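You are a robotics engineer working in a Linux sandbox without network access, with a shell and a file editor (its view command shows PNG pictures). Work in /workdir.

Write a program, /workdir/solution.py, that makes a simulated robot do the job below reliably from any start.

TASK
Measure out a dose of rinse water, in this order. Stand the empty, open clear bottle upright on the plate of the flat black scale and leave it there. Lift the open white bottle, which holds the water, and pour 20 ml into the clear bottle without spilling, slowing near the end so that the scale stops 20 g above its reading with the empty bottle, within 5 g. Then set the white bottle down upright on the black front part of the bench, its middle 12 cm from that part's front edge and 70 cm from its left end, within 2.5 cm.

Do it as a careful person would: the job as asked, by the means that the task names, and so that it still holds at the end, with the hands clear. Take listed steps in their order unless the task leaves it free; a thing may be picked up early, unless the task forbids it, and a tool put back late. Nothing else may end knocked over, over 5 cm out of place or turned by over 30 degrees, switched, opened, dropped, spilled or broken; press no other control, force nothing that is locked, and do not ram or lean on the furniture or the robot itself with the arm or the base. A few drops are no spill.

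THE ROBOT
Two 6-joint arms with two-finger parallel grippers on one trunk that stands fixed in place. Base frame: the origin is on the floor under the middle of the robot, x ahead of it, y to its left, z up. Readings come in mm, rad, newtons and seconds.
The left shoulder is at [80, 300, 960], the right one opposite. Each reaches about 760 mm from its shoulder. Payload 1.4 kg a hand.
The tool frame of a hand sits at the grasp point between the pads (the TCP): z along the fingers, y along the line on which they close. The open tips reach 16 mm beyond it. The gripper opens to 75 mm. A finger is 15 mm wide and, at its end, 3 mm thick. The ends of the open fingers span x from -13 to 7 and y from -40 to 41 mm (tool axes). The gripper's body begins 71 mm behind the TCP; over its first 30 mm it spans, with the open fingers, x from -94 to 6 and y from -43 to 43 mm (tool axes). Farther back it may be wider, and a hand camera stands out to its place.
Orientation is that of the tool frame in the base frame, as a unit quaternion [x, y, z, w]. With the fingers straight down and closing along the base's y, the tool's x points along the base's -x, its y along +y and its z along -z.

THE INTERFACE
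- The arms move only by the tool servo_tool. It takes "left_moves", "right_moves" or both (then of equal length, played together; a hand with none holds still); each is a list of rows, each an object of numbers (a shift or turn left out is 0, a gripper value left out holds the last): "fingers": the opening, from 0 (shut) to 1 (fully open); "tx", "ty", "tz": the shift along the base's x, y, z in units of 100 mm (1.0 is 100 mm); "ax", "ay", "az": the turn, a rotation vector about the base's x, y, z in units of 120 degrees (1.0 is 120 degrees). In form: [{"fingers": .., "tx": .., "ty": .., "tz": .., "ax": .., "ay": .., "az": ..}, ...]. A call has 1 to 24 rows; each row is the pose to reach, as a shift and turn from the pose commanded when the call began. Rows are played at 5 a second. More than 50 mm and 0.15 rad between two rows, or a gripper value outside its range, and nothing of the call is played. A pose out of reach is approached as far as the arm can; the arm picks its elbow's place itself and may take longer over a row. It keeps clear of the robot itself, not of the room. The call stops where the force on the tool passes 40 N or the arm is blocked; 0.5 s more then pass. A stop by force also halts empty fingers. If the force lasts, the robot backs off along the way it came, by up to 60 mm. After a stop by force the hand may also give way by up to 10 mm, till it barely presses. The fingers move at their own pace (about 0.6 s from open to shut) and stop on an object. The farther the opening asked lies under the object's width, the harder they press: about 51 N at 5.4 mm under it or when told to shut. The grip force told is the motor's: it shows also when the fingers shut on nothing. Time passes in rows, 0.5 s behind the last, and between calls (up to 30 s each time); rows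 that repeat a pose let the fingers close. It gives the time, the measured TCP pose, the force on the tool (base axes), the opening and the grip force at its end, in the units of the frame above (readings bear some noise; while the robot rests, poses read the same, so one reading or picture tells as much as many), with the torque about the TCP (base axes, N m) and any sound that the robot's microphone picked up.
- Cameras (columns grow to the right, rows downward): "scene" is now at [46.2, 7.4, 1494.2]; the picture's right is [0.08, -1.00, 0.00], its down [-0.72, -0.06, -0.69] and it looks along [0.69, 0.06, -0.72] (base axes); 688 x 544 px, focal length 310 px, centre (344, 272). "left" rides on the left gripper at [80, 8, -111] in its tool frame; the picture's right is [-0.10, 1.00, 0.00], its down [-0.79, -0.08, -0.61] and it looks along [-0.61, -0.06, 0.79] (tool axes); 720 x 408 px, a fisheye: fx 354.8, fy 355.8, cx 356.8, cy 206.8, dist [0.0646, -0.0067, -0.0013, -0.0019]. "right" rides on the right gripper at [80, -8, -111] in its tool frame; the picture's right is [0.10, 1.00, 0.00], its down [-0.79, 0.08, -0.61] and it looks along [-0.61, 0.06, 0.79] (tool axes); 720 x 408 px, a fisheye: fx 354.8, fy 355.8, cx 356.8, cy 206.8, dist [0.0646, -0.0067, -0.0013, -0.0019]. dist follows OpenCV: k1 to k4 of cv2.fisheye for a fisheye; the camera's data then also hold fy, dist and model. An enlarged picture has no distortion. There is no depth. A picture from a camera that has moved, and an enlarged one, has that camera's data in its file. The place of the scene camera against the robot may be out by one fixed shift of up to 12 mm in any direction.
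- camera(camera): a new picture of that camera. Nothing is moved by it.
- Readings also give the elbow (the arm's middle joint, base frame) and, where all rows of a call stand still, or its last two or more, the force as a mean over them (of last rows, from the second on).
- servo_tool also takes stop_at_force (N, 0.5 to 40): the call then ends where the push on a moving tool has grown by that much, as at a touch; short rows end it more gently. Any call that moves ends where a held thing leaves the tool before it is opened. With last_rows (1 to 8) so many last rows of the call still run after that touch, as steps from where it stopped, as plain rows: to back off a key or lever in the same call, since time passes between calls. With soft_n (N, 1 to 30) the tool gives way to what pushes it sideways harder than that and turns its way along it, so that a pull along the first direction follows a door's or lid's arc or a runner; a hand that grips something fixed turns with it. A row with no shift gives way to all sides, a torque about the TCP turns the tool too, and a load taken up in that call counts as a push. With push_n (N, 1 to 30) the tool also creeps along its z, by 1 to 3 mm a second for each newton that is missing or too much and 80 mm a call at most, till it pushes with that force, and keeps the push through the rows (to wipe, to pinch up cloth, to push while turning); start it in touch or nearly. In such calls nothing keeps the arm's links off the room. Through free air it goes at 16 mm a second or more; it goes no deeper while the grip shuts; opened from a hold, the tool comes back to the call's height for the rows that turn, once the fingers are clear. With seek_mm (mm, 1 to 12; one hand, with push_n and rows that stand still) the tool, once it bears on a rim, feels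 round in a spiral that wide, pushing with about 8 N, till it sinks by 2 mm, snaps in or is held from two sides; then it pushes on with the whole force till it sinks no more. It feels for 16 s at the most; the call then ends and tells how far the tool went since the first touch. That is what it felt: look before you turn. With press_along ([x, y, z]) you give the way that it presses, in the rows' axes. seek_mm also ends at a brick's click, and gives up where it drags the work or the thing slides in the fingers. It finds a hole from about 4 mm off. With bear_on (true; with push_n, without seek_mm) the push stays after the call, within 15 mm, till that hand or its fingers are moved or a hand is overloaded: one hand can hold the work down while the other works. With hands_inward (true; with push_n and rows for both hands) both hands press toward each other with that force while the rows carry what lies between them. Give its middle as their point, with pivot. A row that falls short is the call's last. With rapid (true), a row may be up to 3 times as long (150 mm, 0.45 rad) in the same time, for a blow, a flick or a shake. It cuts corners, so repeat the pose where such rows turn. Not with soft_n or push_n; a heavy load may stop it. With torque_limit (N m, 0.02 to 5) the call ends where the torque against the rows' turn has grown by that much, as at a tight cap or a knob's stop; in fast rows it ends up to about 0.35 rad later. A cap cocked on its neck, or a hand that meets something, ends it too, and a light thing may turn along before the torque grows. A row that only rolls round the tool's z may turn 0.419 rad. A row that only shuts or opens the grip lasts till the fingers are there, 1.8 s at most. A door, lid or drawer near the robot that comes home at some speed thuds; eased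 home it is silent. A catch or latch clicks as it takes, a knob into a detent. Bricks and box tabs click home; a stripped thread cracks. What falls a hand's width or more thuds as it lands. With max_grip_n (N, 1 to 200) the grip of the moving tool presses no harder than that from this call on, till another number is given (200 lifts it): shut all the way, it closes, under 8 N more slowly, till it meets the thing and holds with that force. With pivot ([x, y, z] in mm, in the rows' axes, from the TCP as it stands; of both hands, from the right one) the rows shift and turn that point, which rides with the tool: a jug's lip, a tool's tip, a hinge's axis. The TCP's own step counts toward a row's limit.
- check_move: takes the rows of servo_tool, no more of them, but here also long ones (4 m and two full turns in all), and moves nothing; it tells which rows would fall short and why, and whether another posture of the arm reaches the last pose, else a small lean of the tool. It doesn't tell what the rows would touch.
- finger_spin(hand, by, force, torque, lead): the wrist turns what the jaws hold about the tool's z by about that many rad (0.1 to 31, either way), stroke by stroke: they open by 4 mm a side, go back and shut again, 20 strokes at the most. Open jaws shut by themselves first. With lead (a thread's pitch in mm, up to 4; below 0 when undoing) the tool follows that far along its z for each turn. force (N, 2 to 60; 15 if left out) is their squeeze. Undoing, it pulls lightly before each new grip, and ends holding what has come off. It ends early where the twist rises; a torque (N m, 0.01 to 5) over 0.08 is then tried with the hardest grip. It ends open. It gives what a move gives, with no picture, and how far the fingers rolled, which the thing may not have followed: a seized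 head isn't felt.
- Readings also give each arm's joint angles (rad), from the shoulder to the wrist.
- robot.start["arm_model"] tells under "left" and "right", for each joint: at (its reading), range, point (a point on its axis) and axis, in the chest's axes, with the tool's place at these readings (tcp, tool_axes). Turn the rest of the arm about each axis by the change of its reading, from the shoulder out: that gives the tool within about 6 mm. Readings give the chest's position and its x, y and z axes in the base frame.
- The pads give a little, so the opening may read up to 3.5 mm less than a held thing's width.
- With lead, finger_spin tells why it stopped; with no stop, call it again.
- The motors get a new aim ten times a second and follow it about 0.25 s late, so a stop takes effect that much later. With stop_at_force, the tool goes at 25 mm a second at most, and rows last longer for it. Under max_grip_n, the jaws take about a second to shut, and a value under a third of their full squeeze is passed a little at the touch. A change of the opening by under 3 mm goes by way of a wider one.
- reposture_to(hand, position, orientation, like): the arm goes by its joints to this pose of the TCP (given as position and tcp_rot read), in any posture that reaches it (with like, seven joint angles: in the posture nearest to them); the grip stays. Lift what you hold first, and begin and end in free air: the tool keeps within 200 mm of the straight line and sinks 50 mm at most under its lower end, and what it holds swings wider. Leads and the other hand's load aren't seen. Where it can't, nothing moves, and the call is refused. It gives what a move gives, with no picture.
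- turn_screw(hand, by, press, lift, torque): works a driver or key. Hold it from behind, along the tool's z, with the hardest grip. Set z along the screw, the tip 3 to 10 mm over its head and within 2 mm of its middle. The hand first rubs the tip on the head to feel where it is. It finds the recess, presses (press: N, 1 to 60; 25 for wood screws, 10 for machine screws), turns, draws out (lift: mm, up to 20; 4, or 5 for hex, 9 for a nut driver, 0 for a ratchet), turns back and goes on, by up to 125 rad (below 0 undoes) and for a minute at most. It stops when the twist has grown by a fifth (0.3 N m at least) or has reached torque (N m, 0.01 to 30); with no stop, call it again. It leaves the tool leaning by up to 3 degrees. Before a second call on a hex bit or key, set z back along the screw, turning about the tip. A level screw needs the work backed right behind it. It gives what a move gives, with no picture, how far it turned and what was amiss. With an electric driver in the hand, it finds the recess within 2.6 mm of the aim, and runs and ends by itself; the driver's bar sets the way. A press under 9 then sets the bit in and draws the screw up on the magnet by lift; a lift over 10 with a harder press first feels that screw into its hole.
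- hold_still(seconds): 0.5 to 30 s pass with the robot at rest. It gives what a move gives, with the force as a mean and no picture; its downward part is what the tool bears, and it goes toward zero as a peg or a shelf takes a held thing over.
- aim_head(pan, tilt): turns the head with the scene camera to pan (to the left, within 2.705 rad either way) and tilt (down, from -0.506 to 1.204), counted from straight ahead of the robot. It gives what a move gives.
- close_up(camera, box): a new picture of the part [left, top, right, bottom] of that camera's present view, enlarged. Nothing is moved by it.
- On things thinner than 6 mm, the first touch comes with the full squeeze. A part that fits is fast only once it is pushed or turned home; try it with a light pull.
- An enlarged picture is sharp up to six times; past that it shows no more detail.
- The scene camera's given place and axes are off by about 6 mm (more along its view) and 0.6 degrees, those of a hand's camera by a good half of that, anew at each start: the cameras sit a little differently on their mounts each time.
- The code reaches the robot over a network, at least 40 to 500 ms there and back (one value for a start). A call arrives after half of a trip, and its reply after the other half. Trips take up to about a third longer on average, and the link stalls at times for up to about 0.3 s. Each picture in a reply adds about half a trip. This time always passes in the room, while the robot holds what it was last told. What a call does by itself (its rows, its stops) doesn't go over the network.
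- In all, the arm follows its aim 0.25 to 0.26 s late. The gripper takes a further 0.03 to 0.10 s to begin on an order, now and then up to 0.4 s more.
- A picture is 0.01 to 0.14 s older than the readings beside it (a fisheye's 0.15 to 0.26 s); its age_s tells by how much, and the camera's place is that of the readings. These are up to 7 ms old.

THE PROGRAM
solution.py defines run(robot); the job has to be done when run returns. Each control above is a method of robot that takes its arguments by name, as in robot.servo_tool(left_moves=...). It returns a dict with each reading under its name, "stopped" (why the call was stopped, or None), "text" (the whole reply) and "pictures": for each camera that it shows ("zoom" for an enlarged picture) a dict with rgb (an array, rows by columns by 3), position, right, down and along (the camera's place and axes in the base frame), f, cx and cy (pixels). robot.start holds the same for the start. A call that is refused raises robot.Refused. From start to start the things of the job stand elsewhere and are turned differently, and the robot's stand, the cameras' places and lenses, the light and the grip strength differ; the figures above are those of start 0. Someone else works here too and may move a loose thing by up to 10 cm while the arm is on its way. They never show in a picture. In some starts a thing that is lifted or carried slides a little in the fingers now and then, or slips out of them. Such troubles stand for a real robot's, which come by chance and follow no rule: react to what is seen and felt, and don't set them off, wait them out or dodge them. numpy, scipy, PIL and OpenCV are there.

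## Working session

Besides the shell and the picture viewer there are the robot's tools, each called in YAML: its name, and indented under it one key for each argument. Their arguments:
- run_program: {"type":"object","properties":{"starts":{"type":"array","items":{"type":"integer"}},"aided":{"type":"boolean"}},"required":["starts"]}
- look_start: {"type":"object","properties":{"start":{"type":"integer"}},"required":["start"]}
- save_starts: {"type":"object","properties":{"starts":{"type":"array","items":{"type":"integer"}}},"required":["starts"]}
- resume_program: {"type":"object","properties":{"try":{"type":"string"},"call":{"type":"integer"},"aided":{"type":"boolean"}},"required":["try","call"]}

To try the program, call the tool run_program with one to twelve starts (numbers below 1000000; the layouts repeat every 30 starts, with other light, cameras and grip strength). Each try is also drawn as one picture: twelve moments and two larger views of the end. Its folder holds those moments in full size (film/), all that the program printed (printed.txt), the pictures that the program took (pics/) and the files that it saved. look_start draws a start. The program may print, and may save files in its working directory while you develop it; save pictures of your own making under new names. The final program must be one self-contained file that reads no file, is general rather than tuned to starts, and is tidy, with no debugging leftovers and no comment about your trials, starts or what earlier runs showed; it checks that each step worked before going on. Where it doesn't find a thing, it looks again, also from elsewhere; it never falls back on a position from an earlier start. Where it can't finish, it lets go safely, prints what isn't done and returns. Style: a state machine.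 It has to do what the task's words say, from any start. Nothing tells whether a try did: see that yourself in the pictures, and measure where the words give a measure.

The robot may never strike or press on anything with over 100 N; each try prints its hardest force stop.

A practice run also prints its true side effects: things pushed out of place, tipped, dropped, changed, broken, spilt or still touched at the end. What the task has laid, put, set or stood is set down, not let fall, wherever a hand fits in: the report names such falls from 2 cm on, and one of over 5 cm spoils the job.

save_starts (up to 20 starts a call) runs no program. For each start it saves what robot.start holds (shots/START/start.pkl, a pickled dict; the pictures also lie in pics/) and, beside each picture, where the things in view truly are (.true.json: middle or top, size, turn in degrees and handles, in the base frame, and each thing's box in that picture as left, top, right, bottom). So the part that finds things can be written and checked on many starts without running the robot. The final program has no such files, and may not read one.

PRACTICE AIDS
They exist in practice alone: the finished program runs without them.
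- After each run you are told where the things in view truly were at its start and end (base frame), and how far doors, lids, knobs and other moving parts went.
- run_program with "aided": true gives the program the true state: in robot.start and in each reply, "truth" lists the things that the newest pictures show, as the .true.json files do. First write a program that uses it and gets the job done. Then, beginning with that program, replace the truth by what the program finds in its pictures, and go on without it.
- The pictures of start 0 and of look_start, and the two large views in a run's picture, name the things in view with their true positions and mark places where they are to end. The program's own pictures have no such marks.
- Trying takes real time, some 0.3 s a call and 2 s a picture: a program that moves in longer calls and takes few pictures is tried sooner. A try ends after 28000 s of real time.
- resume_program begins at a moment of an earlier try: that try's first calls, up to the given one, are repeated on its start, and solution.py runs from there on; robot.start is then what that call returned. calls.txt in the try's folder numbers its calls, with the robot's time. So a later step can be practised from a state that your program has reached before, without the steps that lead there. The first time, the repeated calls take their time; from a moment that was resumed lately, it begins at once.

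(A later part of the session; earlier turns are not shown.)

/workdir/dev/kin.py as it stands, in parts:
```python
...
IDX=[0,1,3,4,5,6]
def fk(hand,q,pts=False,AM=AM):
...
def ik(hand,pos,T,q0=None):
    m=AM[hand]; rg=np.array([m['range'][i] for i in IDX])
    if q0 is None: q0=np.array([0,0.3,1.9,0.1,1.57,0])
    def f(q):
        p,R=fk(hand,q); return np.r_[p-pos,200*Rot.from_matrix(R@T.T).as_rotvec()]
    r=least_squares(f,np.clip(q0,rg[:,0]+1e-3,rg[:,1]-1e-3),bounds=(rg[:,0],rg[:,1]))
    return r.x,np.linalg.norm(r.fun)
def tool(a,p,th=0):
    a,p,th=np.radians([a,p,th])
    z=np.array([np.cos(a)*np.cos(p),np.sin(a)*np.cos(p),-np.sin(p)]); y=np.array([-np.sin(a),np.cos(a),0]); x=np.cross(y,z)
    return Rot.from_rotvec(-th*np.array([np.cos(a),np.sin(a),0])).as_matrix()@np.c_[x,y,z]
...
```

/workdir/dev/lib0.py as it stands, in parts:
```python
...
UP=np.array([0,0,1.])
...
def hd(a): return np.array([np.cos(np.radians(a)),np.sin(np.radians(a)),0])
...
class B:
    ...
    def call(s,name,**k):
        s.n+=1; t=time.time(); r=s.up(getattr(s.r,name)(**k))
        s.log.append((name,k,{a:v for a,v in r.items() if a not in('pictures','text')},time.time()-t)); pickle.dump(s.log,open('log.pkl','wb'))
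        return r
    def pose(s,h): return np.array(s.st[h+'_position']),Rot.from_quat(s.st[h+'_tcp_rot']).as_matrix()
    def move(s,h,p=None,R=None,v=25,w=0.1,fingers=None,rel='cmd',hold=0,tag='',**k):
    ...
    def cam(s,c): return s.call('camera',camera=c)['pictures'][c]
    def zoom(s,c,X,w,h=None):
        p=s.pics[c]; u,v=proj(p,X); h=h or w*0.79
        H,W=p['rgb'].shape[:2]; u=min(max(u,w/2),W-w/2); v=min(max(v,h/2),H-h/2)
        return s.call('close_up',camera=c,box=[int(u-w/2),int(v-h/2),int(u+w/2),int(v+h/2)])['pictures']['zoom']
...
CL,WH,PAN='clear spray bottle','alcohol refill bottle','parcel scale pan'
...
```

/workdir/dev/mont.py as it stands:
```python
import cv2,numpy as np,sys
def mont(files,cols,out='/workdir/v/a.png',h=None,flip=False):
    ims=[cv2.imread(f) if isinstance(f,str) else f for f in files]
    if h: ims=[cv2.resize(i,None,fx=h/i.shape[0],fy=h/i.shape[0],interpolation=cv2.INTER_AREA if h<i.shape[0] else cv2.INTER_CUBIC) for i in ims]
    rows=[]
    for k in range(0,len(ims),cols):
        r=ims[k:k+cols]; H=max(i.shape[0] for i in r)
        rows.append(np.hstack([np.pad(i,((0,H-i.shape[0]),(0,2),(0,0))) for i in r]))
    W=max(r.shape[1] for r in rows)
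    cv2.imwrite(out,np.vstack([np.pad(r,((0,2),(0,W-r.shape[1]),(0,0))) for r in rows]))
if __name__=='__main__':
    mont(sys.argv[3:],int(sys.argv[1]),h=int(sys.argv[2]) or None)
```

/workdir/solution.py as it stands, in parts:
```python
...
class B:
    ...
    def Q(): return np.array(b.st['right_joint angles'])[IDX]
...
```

View /workdir/v/a.png

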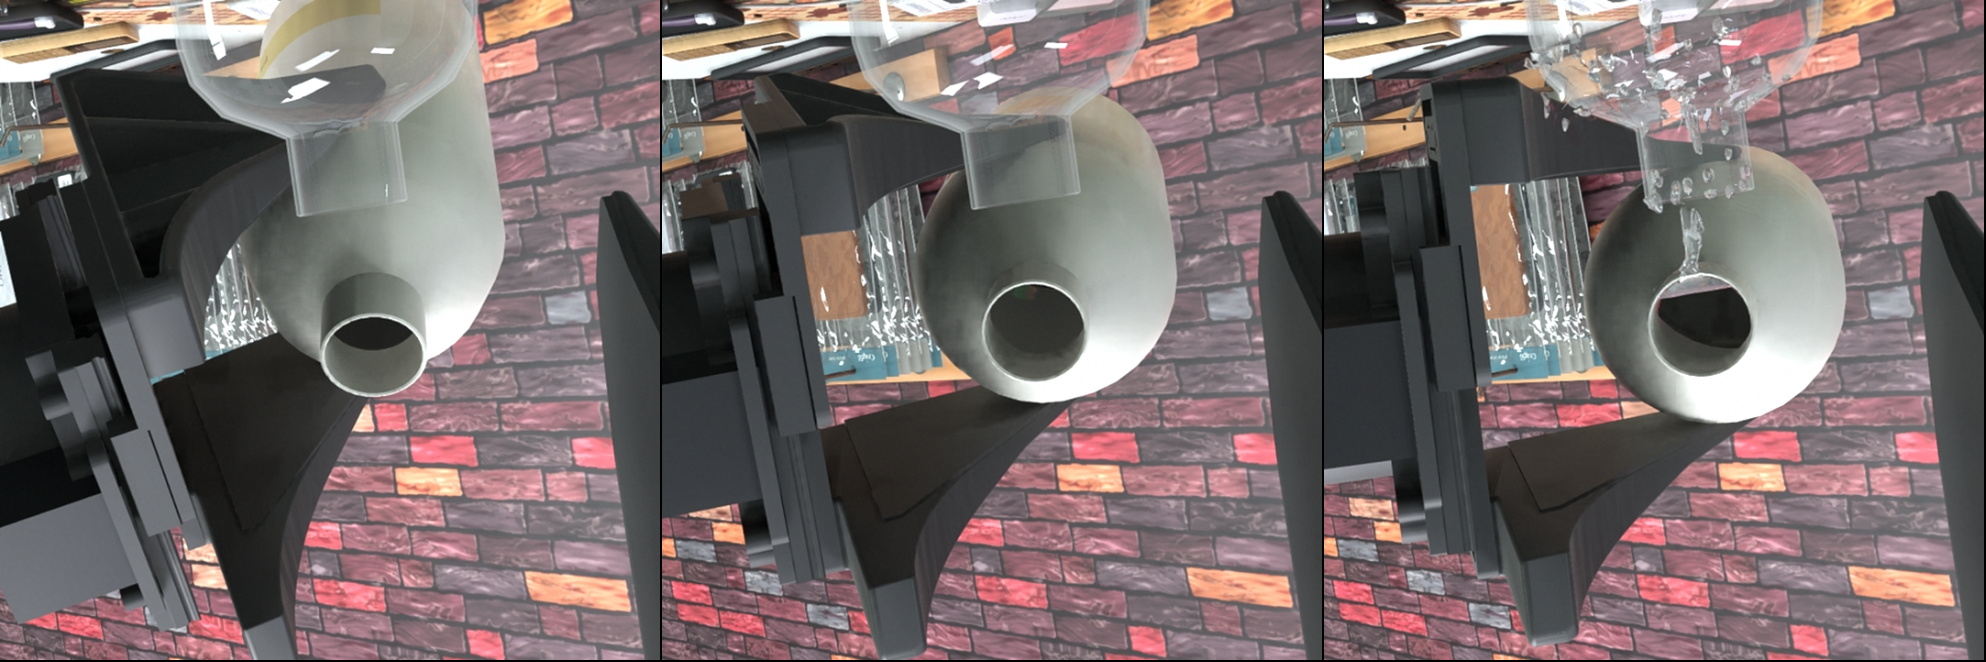

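```bash
cd /workdir; cat > dev/k3.py <<'E'
from kin import *
from scipy.spatial import ConvexHull
np.set_printoptions(precision=1,suppress=True,linewidth=200)
def pour(a,p,th,psi):
    T=tool(a,p,th); up=T@tool(a,p).T@np.array([0,0,1.])
    return Rot.from_rotvec(up*np.radians(psi)).as_matrix()@T,up
w=33.6
V=np.array([(x,-0+s*(w+t),z) for s in (1,) for x,t,z in [(-13,0,16),(7,0,16),(-13,3,16),(7,3,16),(-94,0,-71),(6,0,-71),(-94,24,-71),(6,24,-71),(-90,0,-57),(-90,22,-57)]])
rng=np.random.default_rng(0); H=ConvexHull(V); W=rng.dirichlet([.5,.5,.5],1500)
F=np.vstack([W@V[s] for s in H.simplices]); F=np.vstack([F,F*[1,-1,1]])
prof=np.array([(0,181),(12,181),(12,163),(24.5,155),(30.5,146),(32.5,137),(32.5,0)])
PP=np.vstack([np.linspace(prof[i],prof[i+1],60) for i in range(len(prof)-1)])
from scipy.spatial import cKDTree
kt=cKDTree(PP)
def sd(P):
    r=np.hypot(P[:,0],P[:,1]); z=P[:,2]+181
    d=kt.query(np.c_[r,z])[0]; ins=(z<181)&(r<np.interp(z,prof[:0:-1,1]+np.arange(6)*1e-6,prof[:0:-1,0]))
    return np.where(ins,-d,d).min()
wp=np.array([(12,150),(12,133),(27,120),(33.5,103),(33.5,0)]); WP=np.vstack([np.linspace(wp[i],wp[i+1],40) for i in range(4)])
def clear(p,Hh,th,psi,dz,back=3):
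    T,up=pour(0,p,th,psi); dn=np.array([0,np.cos(np.radians(th)),-np.sin(np.radians(th))])
    tcp=np.array([0,-back,dz])-12*dn-(150-Hh)*up
    return sd(tcp+F@T.T), sd(tcp+(WP[:,1:]-Hh)*up+WP[:,:1]*dn)
print('calib',[clear(20,80,th,0,dz)[0].round(1) for th,dz in [(45,32),(55,25),(61,26),(64,20),(70,19),(79,18.5),(85,17)]])
for p,Hh in [(20,80),(20,68),(15,78),(25,58),(30,48)]:
    for psi in [0,15,20,25,30]:
        print(p,Hh,psi,np.array([clear(p,Hh,th,psi,dz)[0] for th,dz in [(45,30),(55,22),(65,14),(70,11),(75,8),(80,6),(90,6)]]))
print('bottle',np.array([clear(p,Hh,th,psi,dz)[1] for th,dz in [(45,30),(55,22),(65,14),(70,11),(75,8),(80,6),(90,6)]]))
E
cd dev; python3 k3.py
```

```text
calib [np.float64(-11.3), np.float64(-11.8), np.float64(-10.8), np.float64(-10.0), np.float64(-8.5), np.float64(-6.2), np.float64(-5.0)]
20 80 0 [-11.6 -11.9 -10.9 -11.3 -12.6 -13.6 -12.9]
20 80 15 [-5.4 -2.9 -4.2 -4.5 -5.3 -5.4 -3.3]
20 80 20 [-4.8 -2.6 -2.5 -2.3 -2.7 -2.5  0.1]
20 80 25 [-4.7 -1.6 -0.6 -0.1 -0.   0.4  3.6]
20 80 30 [-4.   0.1  1.8  2.7  3.2  3.9  7.3]
20 68 0 [-11.5  -8.4  -9.6 -10.7 -12.2 -13.  -12.1]
20 68 15 [-5.4 -3.4 -3.4 -3.4 -3.8 -3.4 -0.6]
20 68 20 [-5.  -2.  -1.1 -0.6 -0.3  0.5  3.6]
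20 68 25 [-3.7  0.2  2.1  3.   3.5  4.4  7.6]
20 68 30 [-2.   3.   5.5  6.5  7.3  8.3 11.7]
15 78 0 [-11.4  -7.7  -7.7  -8.7 -10.  -10.6  -9.3]
15 78 15 [-4.1 -2.2 -2.2 -2.  -2.2 -1.8  1.4]
15 78 20 [-4.4 -1.4 -0.4  0.3  0.8  1.7  5.3]
15 78 25 [-4.   0.   2.2  3.4  4.2  5.3  9. ]
15 78 30 [-3.   2.2  5.2  6.6  7.5  8.8 12.7]
25 58 0 [-11.8 -10.9 -12.3 -13.6 -15.2 -16.3 -15.9]
25 58 15 [-7.  -5.1 -5.7 -5.9 -6.6 -6.7 -4.5]
25 58 20 [-6.1 -3.4 -3.1 -3.  -2.9 -2.5 -0.1]
25 58 25 [-4.3 -0.9  0.3  0.9  1.1  1.6  4.3]
25 58 30 [-2.   2.3  4.   4.7  5.1  5.8  8.6]
30 48 0 [-11.6 -12.9 -16.  -17.4 -19.2 -20.5 -20.6]
30 48 15 [ -9.   -7.6  -9.   -9.7 -10.8 -11.5 -10.2]
30 48 20 [-8.  -6.  -6.5 -6.8 -7.5 -7.4 -5.6]
30 48 25 [-6.1 -3.5 -3.3 -3.2 -3.2 -3.  -1. ]
30 48 30 [-3.4 -0.2  0.7  1.   1.1  1.4  3.6]
bottle [1.6 5.8 8.  7.3 5.4 4.3 6. ]
```

```bash
cd /workdir; cat > dev/e5.py <<'E'
def run(robot):
    b=B(robot)
    b.cam('scene')
    c=np.array(b.T[CL]['centre']); M=np.array([c[0],c[1],959.]); D=np.array([514,93,778.])
    p,R=b.pose('right')
    b.move('right',p+[0,0,60],tool(17,20),rel='m',v=15)
    b.move('left',M+[0,0,-40]-125*hd(-32),tool(-32,42),rel='m')
    b.cam('left'); b.zoom('left',M+[0,0,-70],330,330)
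    Rb=tool(0,20).T; A=45; PSI=27; left=hd(A+90)
    mouth_t=Rb@np.array([0,0,70.])
    def tcp(th,back,dz,corr):
        R=pour(A,20,th,PSI); dn=left*np.cos(np.radians(th))-UP*np.sin(np.radians(th))
        return M+[0,0,dz]-back*left-11.5*dn-R@mouth_t-corr,R
    corr=np.zeros(3)
    def meas():
        t=b.T[WH]; q,Q=b.pose('right'); u=Q@Rb[:,2]; hz=u*[1,1,0]; hz/=np.linalg.norm(hz); tl=np.radians(t['tilt'])
        u2=hz*np.sin(tl)+UP*np.cos(tl); mo=np.array(t['centre'])+75*u2; lip=mo+11.5*(hz*np.cos(tl)-UP*np.sin(tl))
        print('   read tilt',np.degrees(np.arccos(u[2])).round(2),'true',t['tilt'],'lip u,v,z',np.array([(lip-M)@left,(lip-M)@hd(A),(lip-M)[2]]),'corr',mo-(q+Q@mouth_t),b.T[CL]['centre'])
        return mo-(q+Q@mouth_t)
    b.move('right',*tcp(10,90,30,corr),rel='m',v=20)
    b.move('right',*tcp(35,45,45,corr),rel='m',v=12,w=.07)
    for th,back,dz in [(40,25,36),(45,12,32),(50,6,28),(55,4,24),(60,4,20),(64,4,16),(68,4,13),(71,4,11),(73,4,10)]:
        b.move('right',*tcp(th,back,dz,corr),rel='m',v=6,w=.04)
        if th in(45,55,64,73):
            b.zoom('left',M+[0,0,10],110,110); corr=meas(); b.zoom('scene',D,60)
    for i,th in enumerate([74,75,75.5,76,76.5,77,77.5,78,78.5,79,79,79,79,79,79,79,79,79,79]):
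        b.move('right',*tcp(th,4,9,corr),rel='m',v=6,w=.04)
        b.zoom('scene',D,60); meas()
        if i%3==0: b.zoom('left',M+[0,0,10],110,110)
    b.move('right',*tcp(72,4,14,corr),rel='m',v=10,w=.1)
    for i in range(4):
        b.zoom('scene',D,60); print(b.st['clock']); b.call('hold_still',seconds=.5)
    b.zoom('scene',M+[-20,0,-110],160)
    print([round(l[3],1) for l in b.log])
E
cat dev/lib0.py dev/e5.py > solution.py
```

```text
(no output)
```

resume_program:
  try: "runs/006_start0"
  call: 43
  aided: true

```text
start 0: the program ran to its end; ended at 112 s after 79 calls; force stops 0; side effects: refill bottle tipped; spilled 8 ml or g; refill bottle is still touched; something was spilt; picture: runs/009_start0/film.png
truly, at the start (base frame, mm): clear spray bottle middle [614.0, 260.0, 850.0], turned 114.0 degrees; parcel scale pan top [618.0, 93.0, 778.0], turned -90.0 degrees; alcohol refill bottle middle [645.0, -118.0, 835.0], turned 24.0 degrees; repair bench top [890.0, -40.0, 760.0], turned -90.0 degrees; red refill cap middle [650.0, -250.0, 768.0], turned -90.0 degrees; parcel scale tare button middle [514.0, 38.0, 779.0], slid to -0.0 (shut 0.0, open 2.0); parcel scale middle [600.0, 93.0, 769.0], turned -90.0 degrees; red socket switch middle [800.0, 303.0, 798.0], turned to -12.0 degrees (shut -12.0, open 12.0); spray button middle [726.0, 528.0, 776.0], slid to -0.0 (shut 0.0, open 5.0); steel screw tray middle [775.0, 143.0, 766.0], turned -86.0 degrees; white spray head middle [827.0, 559.0, 776.0], turned -73.0 degrees
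truly, at the end (base frame, mm): clear spray bottle middle [619.0, 97.0, 868.0], turned 104.0 degrees; parcel scale pan top [618.0, 93.0, 778.0], turned -90.0 degrees; alcohol refill bottle middle [679.0, 39.0, 967.0], turned 53.0 degrees; repair bench top [890.0, -40.0, 760.0], turned -90.0 degrees; parcel scale tare button middle [514.0, 38.0, 779.0], slid to -0.0 (shut 0.0, open 2.0); parcel scale middle [600.0, 93.0, 769.0], turned -90.0 degrees; steel screw tray middle [775.0, 143.0, 766.0], turned -86.0 degrees; large phone battery middle [882.0, -129.0, 783.0], turned -93.0 degrees; red socket switch middle [800.0, 303.0, 798.0], turned to -12.0 degrees (shut -12.0, open 12.0); white tablet middle [889.0, -124.0, 773.0], turned -95.0 degrees; opened smartphone middle [893.0, -131.0, 782.0], turned -93.0 degrees; red refill cap middle [650.0, -250.0, 768.0], turned -90.0 degrees; black tablet middle [902.0, -134.0, 764.0], turned -93.0 degrees; purple wire middle [1024.0, 56.0, 762.0]; stripped donor phone middle [1000.0, 200.0, 763.0], turned -15.0 degrees; white phone frame middle [827.0, -319.0, 764.0], turned -63.0 degrees
truly, parts that move: parcel scale tare button slides from 0 (shut) to 2 (open) mm: -0 at the start, -0 to -0 on the way, -0 at the end; red socket switch turns from -12 (shut) to 12 (open) degrees: -12 at the start, -12 to -12 on the way, -12 at the end; spray button slides from 0 (shut) to 5 (open) mm: -0 at the start, -0 to -0 on the way, -0 at the end
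 [-0.2  0.2  1.1] rot [-0.1 -0.3 -0.1] vs cmd [   8.1 -133.4 -116.3] F [5.2, 2.7, -3.2] w 66.2 30.5  
   read tilt 79.24 true 79 lip u,v,z [-4.1  0.8 10. ] corr [ 3.2 -3.7 -1.6] [619.0, 97.0, 868.0]
53  right t=97.4 pos [676.1  41.8 967.9] err [-0.5 -0.1  0.2] rot [-0.1 -0.  -0. ] vs cmd [   7.6 -133.5 -116.1] F [0.5, 0.1, -3.9] w 66.2 30.1  
   read tilt 79.08 true 79 lip u,v,z [-3.4  0.   9. ] corr [ 2.4 -3.3 -1.8] [619.0, 97.0, 868.0]
56  right t=98.7 pos [676.4  41.5 968.1] err [-0.2 -0.4  0.4] rot [-0.1 -0.  -0. ] vs cmd [   7.4 -133.9 -115.7] F [-0.5, -0.6, -4.2] w 66.2 29.8  
   read tilt 79.08 true 79 lip u,v,z [-3.4  0.   9. ] corr [ 2.1 -3.  -2. ] [619.0, 97.0, 868.0]
58  right t=99.9 pos [677.1  42.3 971.4] err [0.5 0.4 3.7] rot [ 0.1 -0.2 -0.1] vs cmd [   7.9 -133.5 -112. ] F [-4.1, -2.5, -4.0] w 66.2 30.1  
   read tilt 79.12 true 79 lip u,v,z [-3.4  1.4 13. ] corr [ 2.4 -2.8 -1.3] [619.0, 97.0, 868.0]
60  right t=101.0 pos [676.8  42.8 971.4] err [0.2 0.9 3.7] rot [ 0.2 -0.3 -0.1] vs cmd [   8.1 -132.7 -108.4] F [-3.0, -1.9, -2.8] w 66.2 30.2  
   read tilt 79.08 true 79 lip u,v,z [-3.4  1.4 14. ] corr [ 2.7 -3.3 -0.4] [619.0, 97.0, 868.0]
63  right t=102.3 pos [677.   41.3 970.5] err [ 0.4 -0.6  2.8] rot [ 0.1 -0.2 -0.1] vs cmd [   8.5 -133.3 -105.6] F [4.3, 2.9, -1.4] w 66.2 29.9  
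   read tilt 79.12 true 79 lip u,v,z [-4.1  0.7 12. ] corr [ 2.5 -2.8 -1.4] [619.0, 97.0, 868.0]
65  right t=103.5 pos [676.3  41.2 967.5] err [-0.3 -0.7 -0.2] rot [ 0.  -0.1 -0. ] vs cmd [   8.3 -134.  -105.8] F [3.6, 2.4, -1.8] w 66.2 30.3  
   read tilt 79.04 true 79 lip u,v,z [-3.4  0.   9. ] corr [ 2.2 -2.7 -1.5] [619.0, 97.0, 868.0]
67  right t=104.6 pos [676.   42.4 966.9] err [-0.6  0.5 -0.8] rot [-0.1 -0.  -0. ] vs cmd [   7.7 -133.5 -106.6] F [-5.5, -3.6, -3.9] w 66.2 29.9  
   read tilt 79.08 true 79 lip u,v,z [-3.4  0.   9. ] corr [ 2.5 -3.9 -0.8] [619.0, 97.0, 868.0]
70  right t=106.1 pos [673.8  44.  970.7] err [-2.2  1.5  6.6] rot [ 0.5 -0.5 -0.6] vs cmd [   5.4 -132.   -99.9] F [1.7, 1.2, -3.3] w 66.2 29.9  
106.1
107.6
109.0
110.4
[0, 1.8, 4.7, 3.5, 2.1, 4.1, 7.1, 3.3, 4.2, 5.9, 3.2, 1.9, 7.4, 6.6, 2.8, 1.5, 3.5, 4.2, 2.8, 1.6, 12.7, 20.9, 18.7, 4.9, 5.1, 14.3, 4.3, 6.8, 10.9, 6.1, 16.0, 4.0, 15.8, 4.4, 6.5, 9.1, 5.0, 12.9, 6.5, 15.5, 4.9, 6.1, 12.0, 6.2, 23.4, 5.7, 24.0, 8.6, 11.8, 32.8, 7.5, 27.4, 6.0, 22.6, 5.5, 6.8, 15.8, 5.5, 15.0, 9.0, 22.0, 6.6, 8.6, 20.0, 5.7, 14.1, 6.6, 15.8, 4.5, 6.3, 20.0, 8.3, 12.0, 3.7, 6.4, 3.8, 5.2, 3.4, 3.3, 5.5]
```

```bash
cd /workdir; cut -c1-190 runs/009_start0/printed.txt | head -42; cat > dev/pics.py <<'E'
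import json,glob,cv2,numpy as np,os
def load(f):
    j=json.load(open(f[:-4]+'.json')); p={k:(np.array(v) if isinstance(v,list) else v) for k,v in j.items()}
    p['rgb']=cv2.imread(f)[:,:,::-1].copy(); p['file']=f; return p
def listing(run):
    out=[]
    for f in sorted(glob.glob(f'{run}/pics/*.png')):
        if not os.path.exists(f[:-4]+'.json'): continue
        j=json.load(open(f[:-4]+'.json')); p=j['position']
        cam='scene' if p[2]>1400 else 'hand'
        out.append((f,cam,os.path.basename(f)[4:-4],j['f']))
    return out
E
python3 -c "
import sys; sys.path.insert(0,'dev')
from mont import *; from pics import *
L=listing('runs/009_start0')
d=[cv2.imread(f)[170:370,150:540] for f,c,k,F in L if c=='scene' and F>3000]
mont(d,8,h=70,out='v/b.png')
mont([f for f,c,k,F in L if c=='hand' and k=='zoom']+[L[-1][0]],5,h=400)
"
```

```text
2  right t=57.6 pos [ 631.9 -120.4  893.2] err [ -1.7   0.8 -11.2] rot [-0.7  2.3  0.6] vs cmd [ -1.7   0.8 -11.2] F [2.4, -0.1, -6.0] w 67.2 31.2  
3  left t=59.1 pos [516.2 159.8 927.3] err [-3.8  2.6  8.3] rot [ 0.1 -0.4 -0.7] vs cmd [-3.7  2.7  8.5] F [-4.4, 1.4, -1.2] w 75.0 0.0  
6  right t=62.5 pos [695.6  -9.9 920.9] err [-10.6 -20.7  -1.2] rot [  4.9   4.4 -10.3] vs cmd [-12.3 -19.9 -12.4] F [-6.4, -1.5, -0.9] w 66.4 31.2  [('right hand out of reach, approached as
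7  right t=63.5 pos [693.  -10.  906.3] err [  0.1 -34.1 -47. ] rot [22.3 20.7 -9.4] vs cmd [-12.2 -54.  -59.3] F [5.9, 2.8, -6.0] w 66.4 31.6  [('right hand out of reach, approached as far 
8  right t=65.2 pos [692.9  -4.2 931.3] err [ 11.2 -39.5 -17.5] rot [23.1 18.3 -6.6] vs cmd [ -1.  -93.5 -76.8] F [-5.7, -3.2, -3.5] w 66.4 32.1  [('right hand out of reach, approached as fa
9  right t=67.7 pos [681.3  11.6 920.2] err [  6.1 -30.2 -29.4] rot [16.3 15.9 -3.3] vs cmd [   5.  -123.6 -106.2] F [6.2, 1.9, -4.9] w 66.4 31.5  [('right hand out of reach, approached as f
   read tilt 22.23 true 23 lip u,v,z [-57.1 -16.2  19.5] corr [-2.1 -0.5 -2. ] [626.0, 91.0, 868.0]
12  right t=71.0 pos [674.   31.5 955.8] err [ -1.5 -12.6   3. ] rot [6.8 6.3 1.4] vs cmd [   3.5 -136.2 -103.2] F [-5.4, -2.9, -2.2] w 66.2 30.0  [('right hand out of reach, approached as f
13  right t=73.5 pos [679.5  44.8 961.7] err [3.3 1.4 7.5] rot [ 0.5 -0.9  1.5] vs cmd [   6.8 -134.8  -95.7] F [3.6, 2.1, -0.6] w 66.2 30.9  
   read tilt 55.36 true 56 lip u,v,z [-8.5 -0.5 26.4] corr [-0.9 -3.7 -6.6] [626.0, 91.0, 868.0]
16  right t=75.3 pos [674.4  42.7 939.4] err [ -2.2  -2.2 -21.1] rot [-1.5  1.8  0.6] vs cmd [   4.6 -137.  -116.8] F [-12.0, -7.0, -5.5] w 66.2 30.1  
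17  right t=77.0 pos [678.7  45.7 956. ] err [ 1.   1.9 -5.2] rot [-0.1  0.8  0.4] vs cmd [   5.5 -135.1 -122. ] F [13.3, 8.0, -2.5] w 66.2 30.6  
   read tilt 63.54 true 64 lip u,v,z [-4.6  3.4 12.5] corr [ 0.9 -3.4 -5.3] [619.0, 97.0, 868.0]
20  right t=78.8 pos [677.7  43.6 961.2] err [ 0.9  1.  -0.6] rot [ 0.  -0.4  0.6] vs cmd [   6.4 -134.1 -122.6] F [-3.7, -2.0, -4.6] w 66.2 30.7  
21  right t=80.0 pos [678.   41.1 965.6] err [ 0.7 -1.   2.2] rot [ 0.  -0.1  0.8] vs cmd [   7.1 -135.1 -120.4] F [16.2, 9.6, -2.0] w 66.2 30.2  
22  right t=81.1 pos [677.3  42.2 966.5] err [-0.3  0.4  1.7] rot [-0.4  0.   0.1] vs cmd [   6.8 -134.7 -118.7] F [4.5, 3.7, -2.5] w 66.2 30.8  
   read tilt 73.23 true 73 lip u,v,z [-4.8  0.7 14.9] corr [ 2.4 -3.9 -1.8] [619.0, 97.0, 868.0]
25  right t=82.6 pos [676.8  43.4 962. ] err [0.5 1.2 0.5] rot [ 0.1 -0.4 -0. ] vs cmd [   7.3 -133.5 -118.3] F [7.8, 4.7, -2.6] w 66.2 30.6  
   read tilt 74.22 true 74 lip u,v,z [-3.9  1.3  8.6] corr [ 2.9 -4.1 -2.4] [619.0, 97.0, 868.0]
28  right t=84.0 pos [675.9  42.5 961.2] err [-0.5  0.4 -1.6] rot [0.3 0.2 0.2] vs cmd [   6.8 -133.2 -119.8] F [7.8, 4.1, -3.5] w 66.2 30.0  
   read tilt 74.68 true 75 lip u,v,z [-3.1  0.4  6.3] corr [ 2.6 -3.  -3.3] [619.0, 97.0, 868.0]
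30  right t=85.3 pos [677.   41.5 962.4] err [ 0.6 -0.6 -1. ] rot [-0.2  0.   0.1] vs cmd [   7.4 -133.8 -120.8] F [10.6, 7.0, -3.6] w 66.2 30.3  
   read tilt 75.64 true 76 lip u,v,z [-4.3  0.6  6. ] corr [ 2.5 -3.  -3.6] [619.0, 97.0, 868.0]
32  right t=86.5 pos [676.6  42.4 962.8] err [ 0.2  0.3 -1.2] rot [-0.1 -0.   0.1] vs cmd [   7.6 -133.4 -122. ] F [-9.4, -6.7, -6.0] w 66.2 30.2  
   read tilt 76.13 true 76 lip u,v,z [-4.3  0.6  8. ] corr [ 3.  -4.  -1.4] [619.0, 97.0, 868.0]
35  right t=87.9 pos [676.7  42.  963.6] err [ 0.2 -0.  -1. ] rot [-0.   0.1  0.2] vs cmd [   7.8 -133.5 -123. ] F [6.2, 4.2, -3.5] w 66.2 29.6  
   read tilt 76.45 true 77 lip u,v,z [-4.2  0.5  6.7] corr [ 2.7 -3.5 -3.1] [619.0, 97.0, 868.0]
37  right t=89.0 pos [676.6  41.9 963.7] err [ 0.1 -0.1 -1.5] rot [ 0.1  0.3 -0.1] vs cmd [   7.9 -133.5 -124.5] F [-1.1, -0.3, -5.1] w 66.2 30.5  
   read tilt 76.72 true 77 lip u,v,z [-4.2  0.9  6.7] corr [ 2.9 -3.4 -2.9] [619.0, 97.0, 868.0]
39  right t=90.2 pos [677.3  42.1 966.4] err [0.8 0.1 0.6] rot [-0.2 -0.2  0.2] vs cmd [   8.6 -133.4 -124. ] F [4.6, 2.3, -3.5] w 66.2 30.4  
   read tilt 77.81 true 78 lip u,v,z [-4.9  1.2  8.3] corr [ 3.2 -3.6 -2.6] [619.0, 97.0, 868.0]
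42  right t=91.5 pos [677.1  41.2 968.3] err [ 0.5 -0.7  1.8] rot [ 0.1 -0.  -0. ] vs cmd [   9.2 -134.2 -122.1] F [9.2, 6.1, -2.6] w 66.2 30.2  
   read tilt 77.93 true 78 lip u,v,z [-5.6  0.7 10.3] corr [ 3.4 -3.7 -2.3] [619.0, 97.0, 868.0]
44  right t=92.7 pos [675.9  41.9 968. ] err [-0.7 -0.   0.9] rot [0.4 0.3 0.2] vs cmd [   8.5 -134.2 -121.2] F [7.4, 4.8, -2.8] w 66.2 30.5  
   read tilt 78.06 true 78 lip u,v,z [-4.2  0.5 10.3] corr [ 3.6 -3.5 -1.9] [619.0, 97.0, 868.0]
46  right t=93.8 pos [676.6  42.1 969.8] err [0.  0.2 2.1] rot [-0.2 -0.5  0.1] vs cmd [   8.5 -134.  -119.1] F [11.0, 8.3, -2.7] w 66.2 30.6  
   read tilt 79.49 true 80 lip u,v,z [-4.   0.4  9.7] corr [ 2.8 -3.6 -2.5] [619.0, 97.0, 868.0]
49  right t=95.1 pos [676.4  42.3 969.4] err [-0.2  0.4  1.7] rot [-0.1 -0.5  0.1] vs cmd [   8.3 -133.6 -117.4] F [9.9, 6.5, -2.1] w 66.2 30.1  
   read tilt 79.44 true 80 lip u,v,z [-4.   0.6  9.7] corr [ 3.  -3.7 -2.2] [619.0, 97.0, 868.0]
51  right t=96.3 pos [676.4  42.1 968.8] err [-0.2  0.2  1.1] rot [-0.1 -0.3 -0.1] vs cmd [   8.1 -133.4 -116.3] F [5.2, 2.7, -3.2] w 66.2 30.5  
   read tilt 79.24 true 79 lip u,v,z [-4.1  0.8 10. ] corr [ 3.2 -3.7 -1.6] [619.0, 97.0, 868.0]
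53  right t=97.4 pos [676.1  41.8 967.9] err [-0.5 -0.1  0.2] rot [-0.1 -0.  -0. ] vs cmd [   7.6 -133.5 -116.1] F [0.5, 0.1, -3.9] w 66.2 30.1  
```

View /workdir/v/a.png

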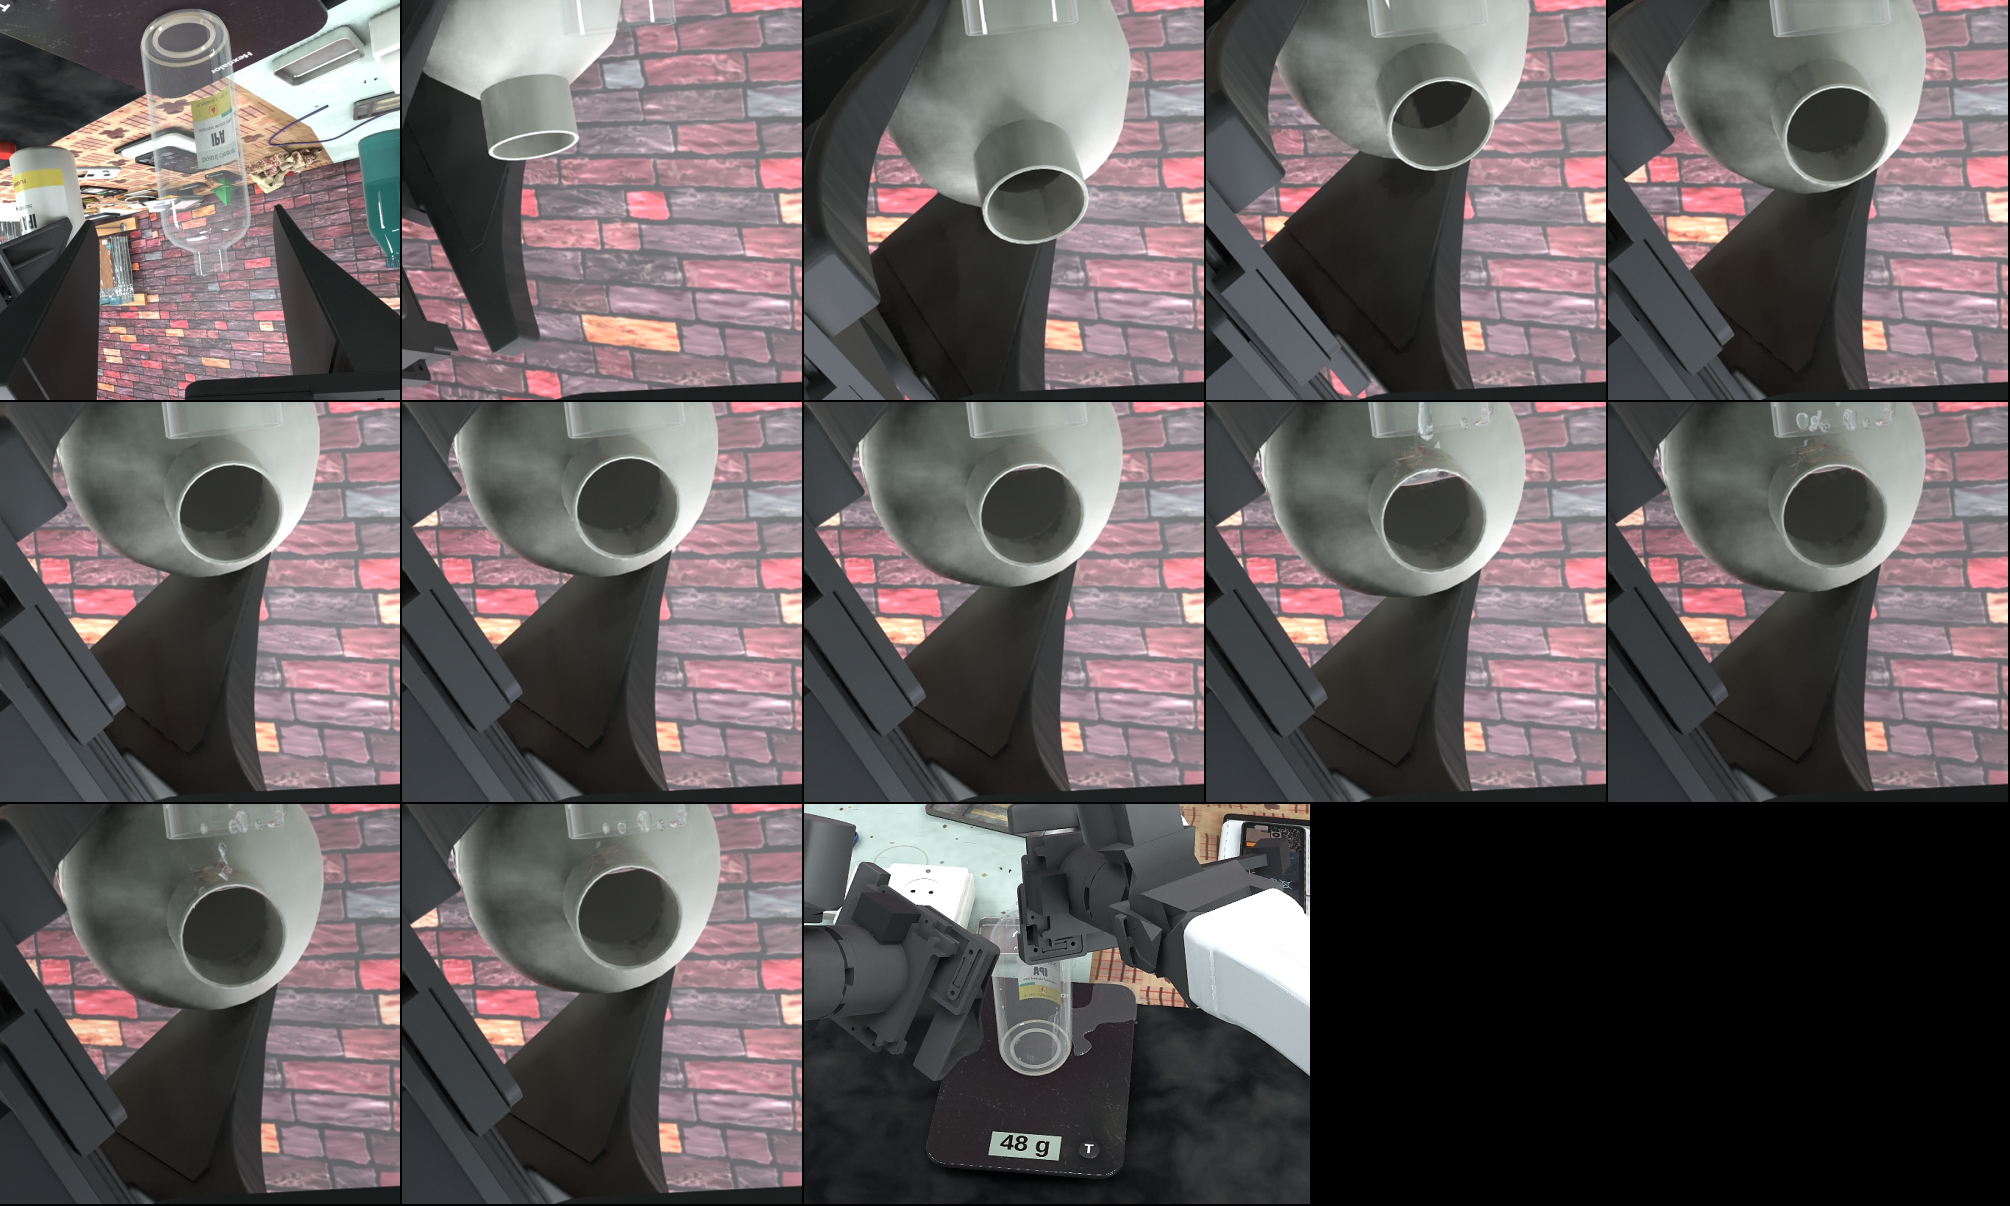

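View /workdir/v/b.png

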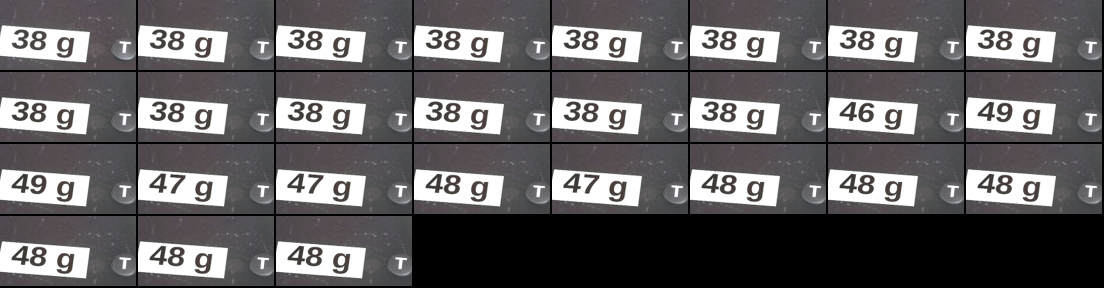

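```bash
cd /workdir; python3 -c "
import sys; sys.path.insert(0,'dev')
from mont import *; from pics import *
L=[f for f,c,k,F in listing('runs/009_start0') if c=='hand' and k=='zoom']
mont([cv2.imread(f)[0:340,220:580] for f in L[7:11]],4,h=480)
"; grep -n "out of reach" runs/009_start0/printed.txt | head -2 | cut -c180-600
```

```text
approached as far as the arm can', 'row 11 (row 11: the arm is stretched; short by 10.0 mm and 0.052 rad)')]
ached as far as the arm can', 'row 2 (row 2: the arm is stretched; short by 4.0 mm and 0.035 rad)')]
```

View /workdir/v/a.png

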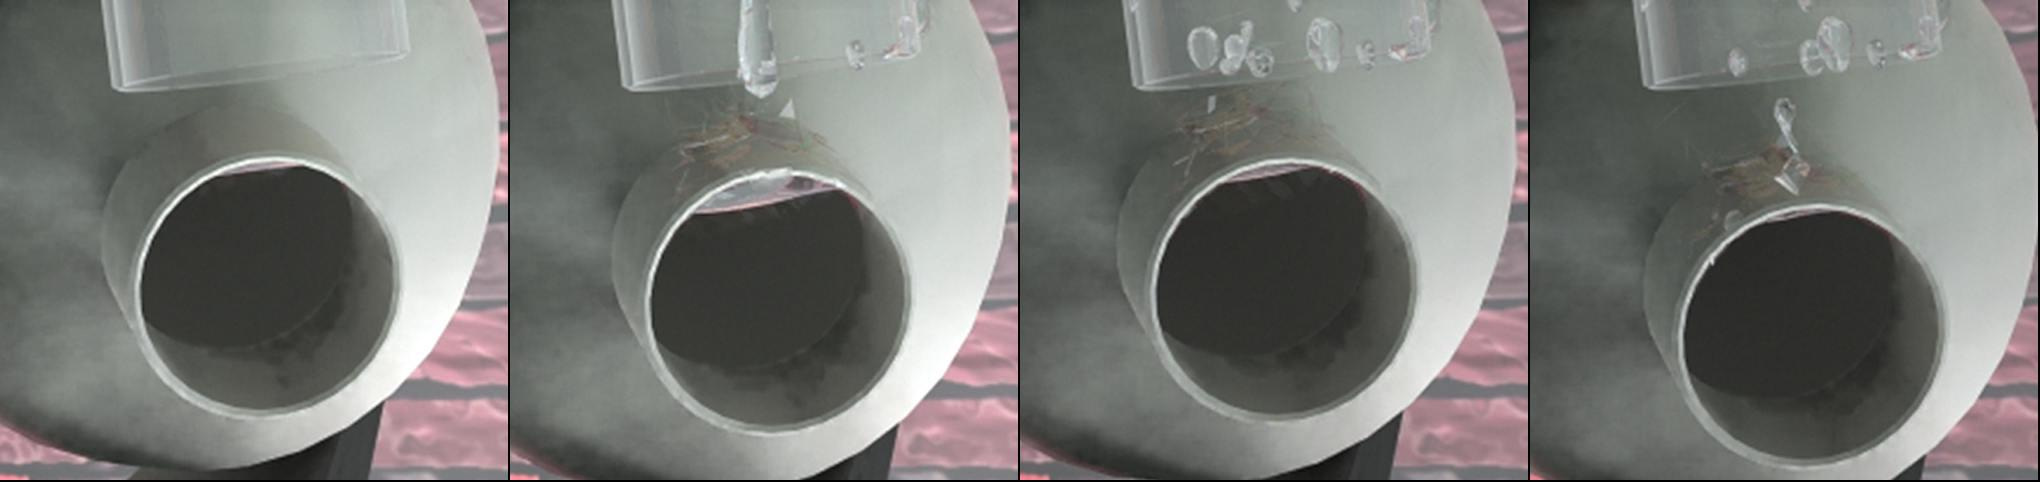

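```bash
cd /workdir/dev; cat > j1.py <<'E'
from kin import *
np.set_printoptions(precision=3,suppress=True,linewidth=200)
L=pickle.load(open('../runs/008_start0/log.pkl','rb'))
s=L[0][2]; AM2=s['arm_model']; import kin
p=np.array(s['right_position']); R=Rot.from_quat(s['right_tcp_rot'])
pc=p-[-9.8,-5.8,-30]; Rc=Rot.from_rotvec(np.radians([-1.3,3.9,-.3])).inv()*R
q0=np.array(s['right_joint angles'])[IDX]
for n,k,r,t in L[1:]:
    if n!='servo_tool': continue
    row=k['right_moves'][-1]
    pc=pc+100*np.array([row['tx'],row['ty'],row['tz']]); Rc=Rot.from_rotvec(np.radians(120)*np.array([row['ax'],row['ay'],row['az']]))*Rc
    q=np.array(r['right_joint angles'])[IDX]
    qc,e=ik('right',pc,Rc.as_matrix(),q)
    print(((q-q0)*1000).round().astype(int),((qc-q)*1000).round().astype(int),(fk('right',q)[0]-r['right_position']).round(1)); q0=q
E
python3 j1.py
```

```text
[   2 -152   -7  131    2    3] [  4 -37 -23 -62   7   2] [-0.2  0.6  0.2]
[   -7   243  -960   960  -544 -1096] [  2  -8 -34 -45 -12 -21] [-0.  -0.2 -0.4]
[  33  -58  246 -159  106  -47] [  2 -51 -19 -71   3 -19] [-0.2  0.7 -0. ]
[  5 -12   0  -5  16 -11] [  0 -43 -16 -77  -2 -21] [-0.2  0.  -0.1]
[  2   0  -3  -7   3 -15] [  2 -46 -11 -80   7 -18] [0.1 0.8 0.3]
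[  2  -2   2 -14  14 -13] [  3 -47 -10 -76   4 -17] [-0.  -0.2 -0.4]
[ 3 -1  0 -9 11 -8] [  3 -50  -8 -77   5 -22] [ 0.3 -0.3 -0.5]
[  4  -9   3 -14  10 -11] [  3 -44  -8 -74   6 -23] [ 0.2 -0.2  0.1]
[  5  -4   5  -7  14 -12] [  1 -44 -11 -77   4 -24] [0.2 0.5 1.2]
[  2  -5   6 -10   9 -12] [  3 -42 -14 -78   6 -24] [ 0.1 -0.2  0.2]
[ 0  2 -2  2 -4  2] [ -1 -41 -15 -69  -1 -14] [-0.2  0.6 -0.1]
[-4  0  2  0 -8 10] [  0 -37 -19 -59  -5 -11] [-0.1  0.  -0.5]
[ -2   0   0  12 -11  12] [ -2 -34 -22 -60  -5 -11] [-0.2  0.1 -0.5]
[ 0  0 -2  7 -5 12] [ -5 -30 -22 -57 -12 -10] [-0.2  0.5  0. ]
[ -7   2  -2  15 -16   6] [ -1 -29 -23 -62  -7  -4] [ 0.3 -0.6 -0.7]
[ -3  -2   0   4 -10  17] [ -2 -24 -25 -56  -9  -9] [ 0.2 -0.5  0. ]
[-2  2 -5 12 -9 14] [ -3 -22 -23 -57 -11 -10] [-0.3 -0.1 -0.7]
[-3  0  0  2 -9 12] [ -4 -19 -25 -49 -14  -9] [-0.3  0.4 -0.8]
[ -4   0  -2  10 -15  16] [ -3 -16 -25 -49 -10 -13] [0.3 0.1 0.7]
[ -5   1  -7  20 -14   7] [ -1 -14 -20 -59  -7  -7] [ 0.1 -0.   0.8]
[-2  2 -3  8 -4 10] [ -3 -12 -20 -57 -15  -5] [ 0.1 -0.4 -0.7]
[ -5   2  -2  13 -19  11] [ -1 -11 -20 -60  -7  -3] [-0.   0.3 -0.5]
[0 0 0 0 0 0] [  1 -13 -19 -65  -2  -9] [-0.1  0.2 -0.2]
[ 3  2  0 -4  3 -2] [ -1 -16 -18 -66   1 -14] [ 0.3 -0.7 -1.2]
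[ 0 -2  3 -7  6 -5] [  1 -16 -20 -64   1 -15] [ 0.1 -0.2 -0.2]
[ 0  0  0 -2  3 -2] [  3 -18 -18 -67   4 -19] [ 0.3 -0.4 -0.1]
[ 2  0  0 -8  5 -3] [  2 -19 -17 -64   4 -23] [-0.3  0.3 -0.2]
[ 2  0  0 -2 13 -9] [  2 -21 -16 -67  -3 -20] [-0.1 -0.4 -0.2]
[ 2  0 -1 -2  0 -9] [  2 -22 -14 -70   3 -17] [-0.1  0.5  0.3]
[ 0  2  0 -2  5 -3] [  3 -26 -13 -73   3 -20] [ 0.1  0.1 -1. ]
[  3  -2   3 -14   7  -2] [  2 -26 -15 -64   2 -25] [-0.1  0.2 -0.1]
[  2  -2   0  -1   8 -10] [  2 -25 -14 -68   0 -21] [-0.1 -0.4  0.6]
[  2   0   9 -13   6  -6] [  2 -27 -22 -61  -1 -21] [ 0.1 -0.1 -0.2]
[  1   2 -16  13   1 -10] [  2 -31  -4 -79   4 -18] [-0.3  0.4 -0.3]
[  2  -2   7 -14   9  -4] [  2 -30 -10 -70   1 -20] [-0.3  0.7  0.2]
[  0   0   4  -6   2 -10] [  4 -32 -13 -69   5 -16] [ 0.1 -0.5 -0.5]
[ -3   2  -4  20 -19  24] [ -2 -26 -15 -63  -5  -9] [-0.4  0.8 -0. ]
[ -4   0  -2  17 -19  33] [ -6 -18 -18 -55 -14 -10] [0.  0.4 0.3]
[ -9   9 -19  37 -28  28] [ -6 -19  -5 -67 -15  -7] [-0.  0. -0.]
[  4  -2   7 -28  15 -19] [ -1 -25  -6 -64  -1 -19] [-0.1  0.5  0.2]
[  5  -2  16 -25  28 -28] [  2 -31 -17 -64  -1 -23] [-0.2 -0.6 -0.4]
[  9   0  -2 -14  26 -29] [  2 -39  -9 -76   2 -25] [-0.  -0.3  0.8]
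```

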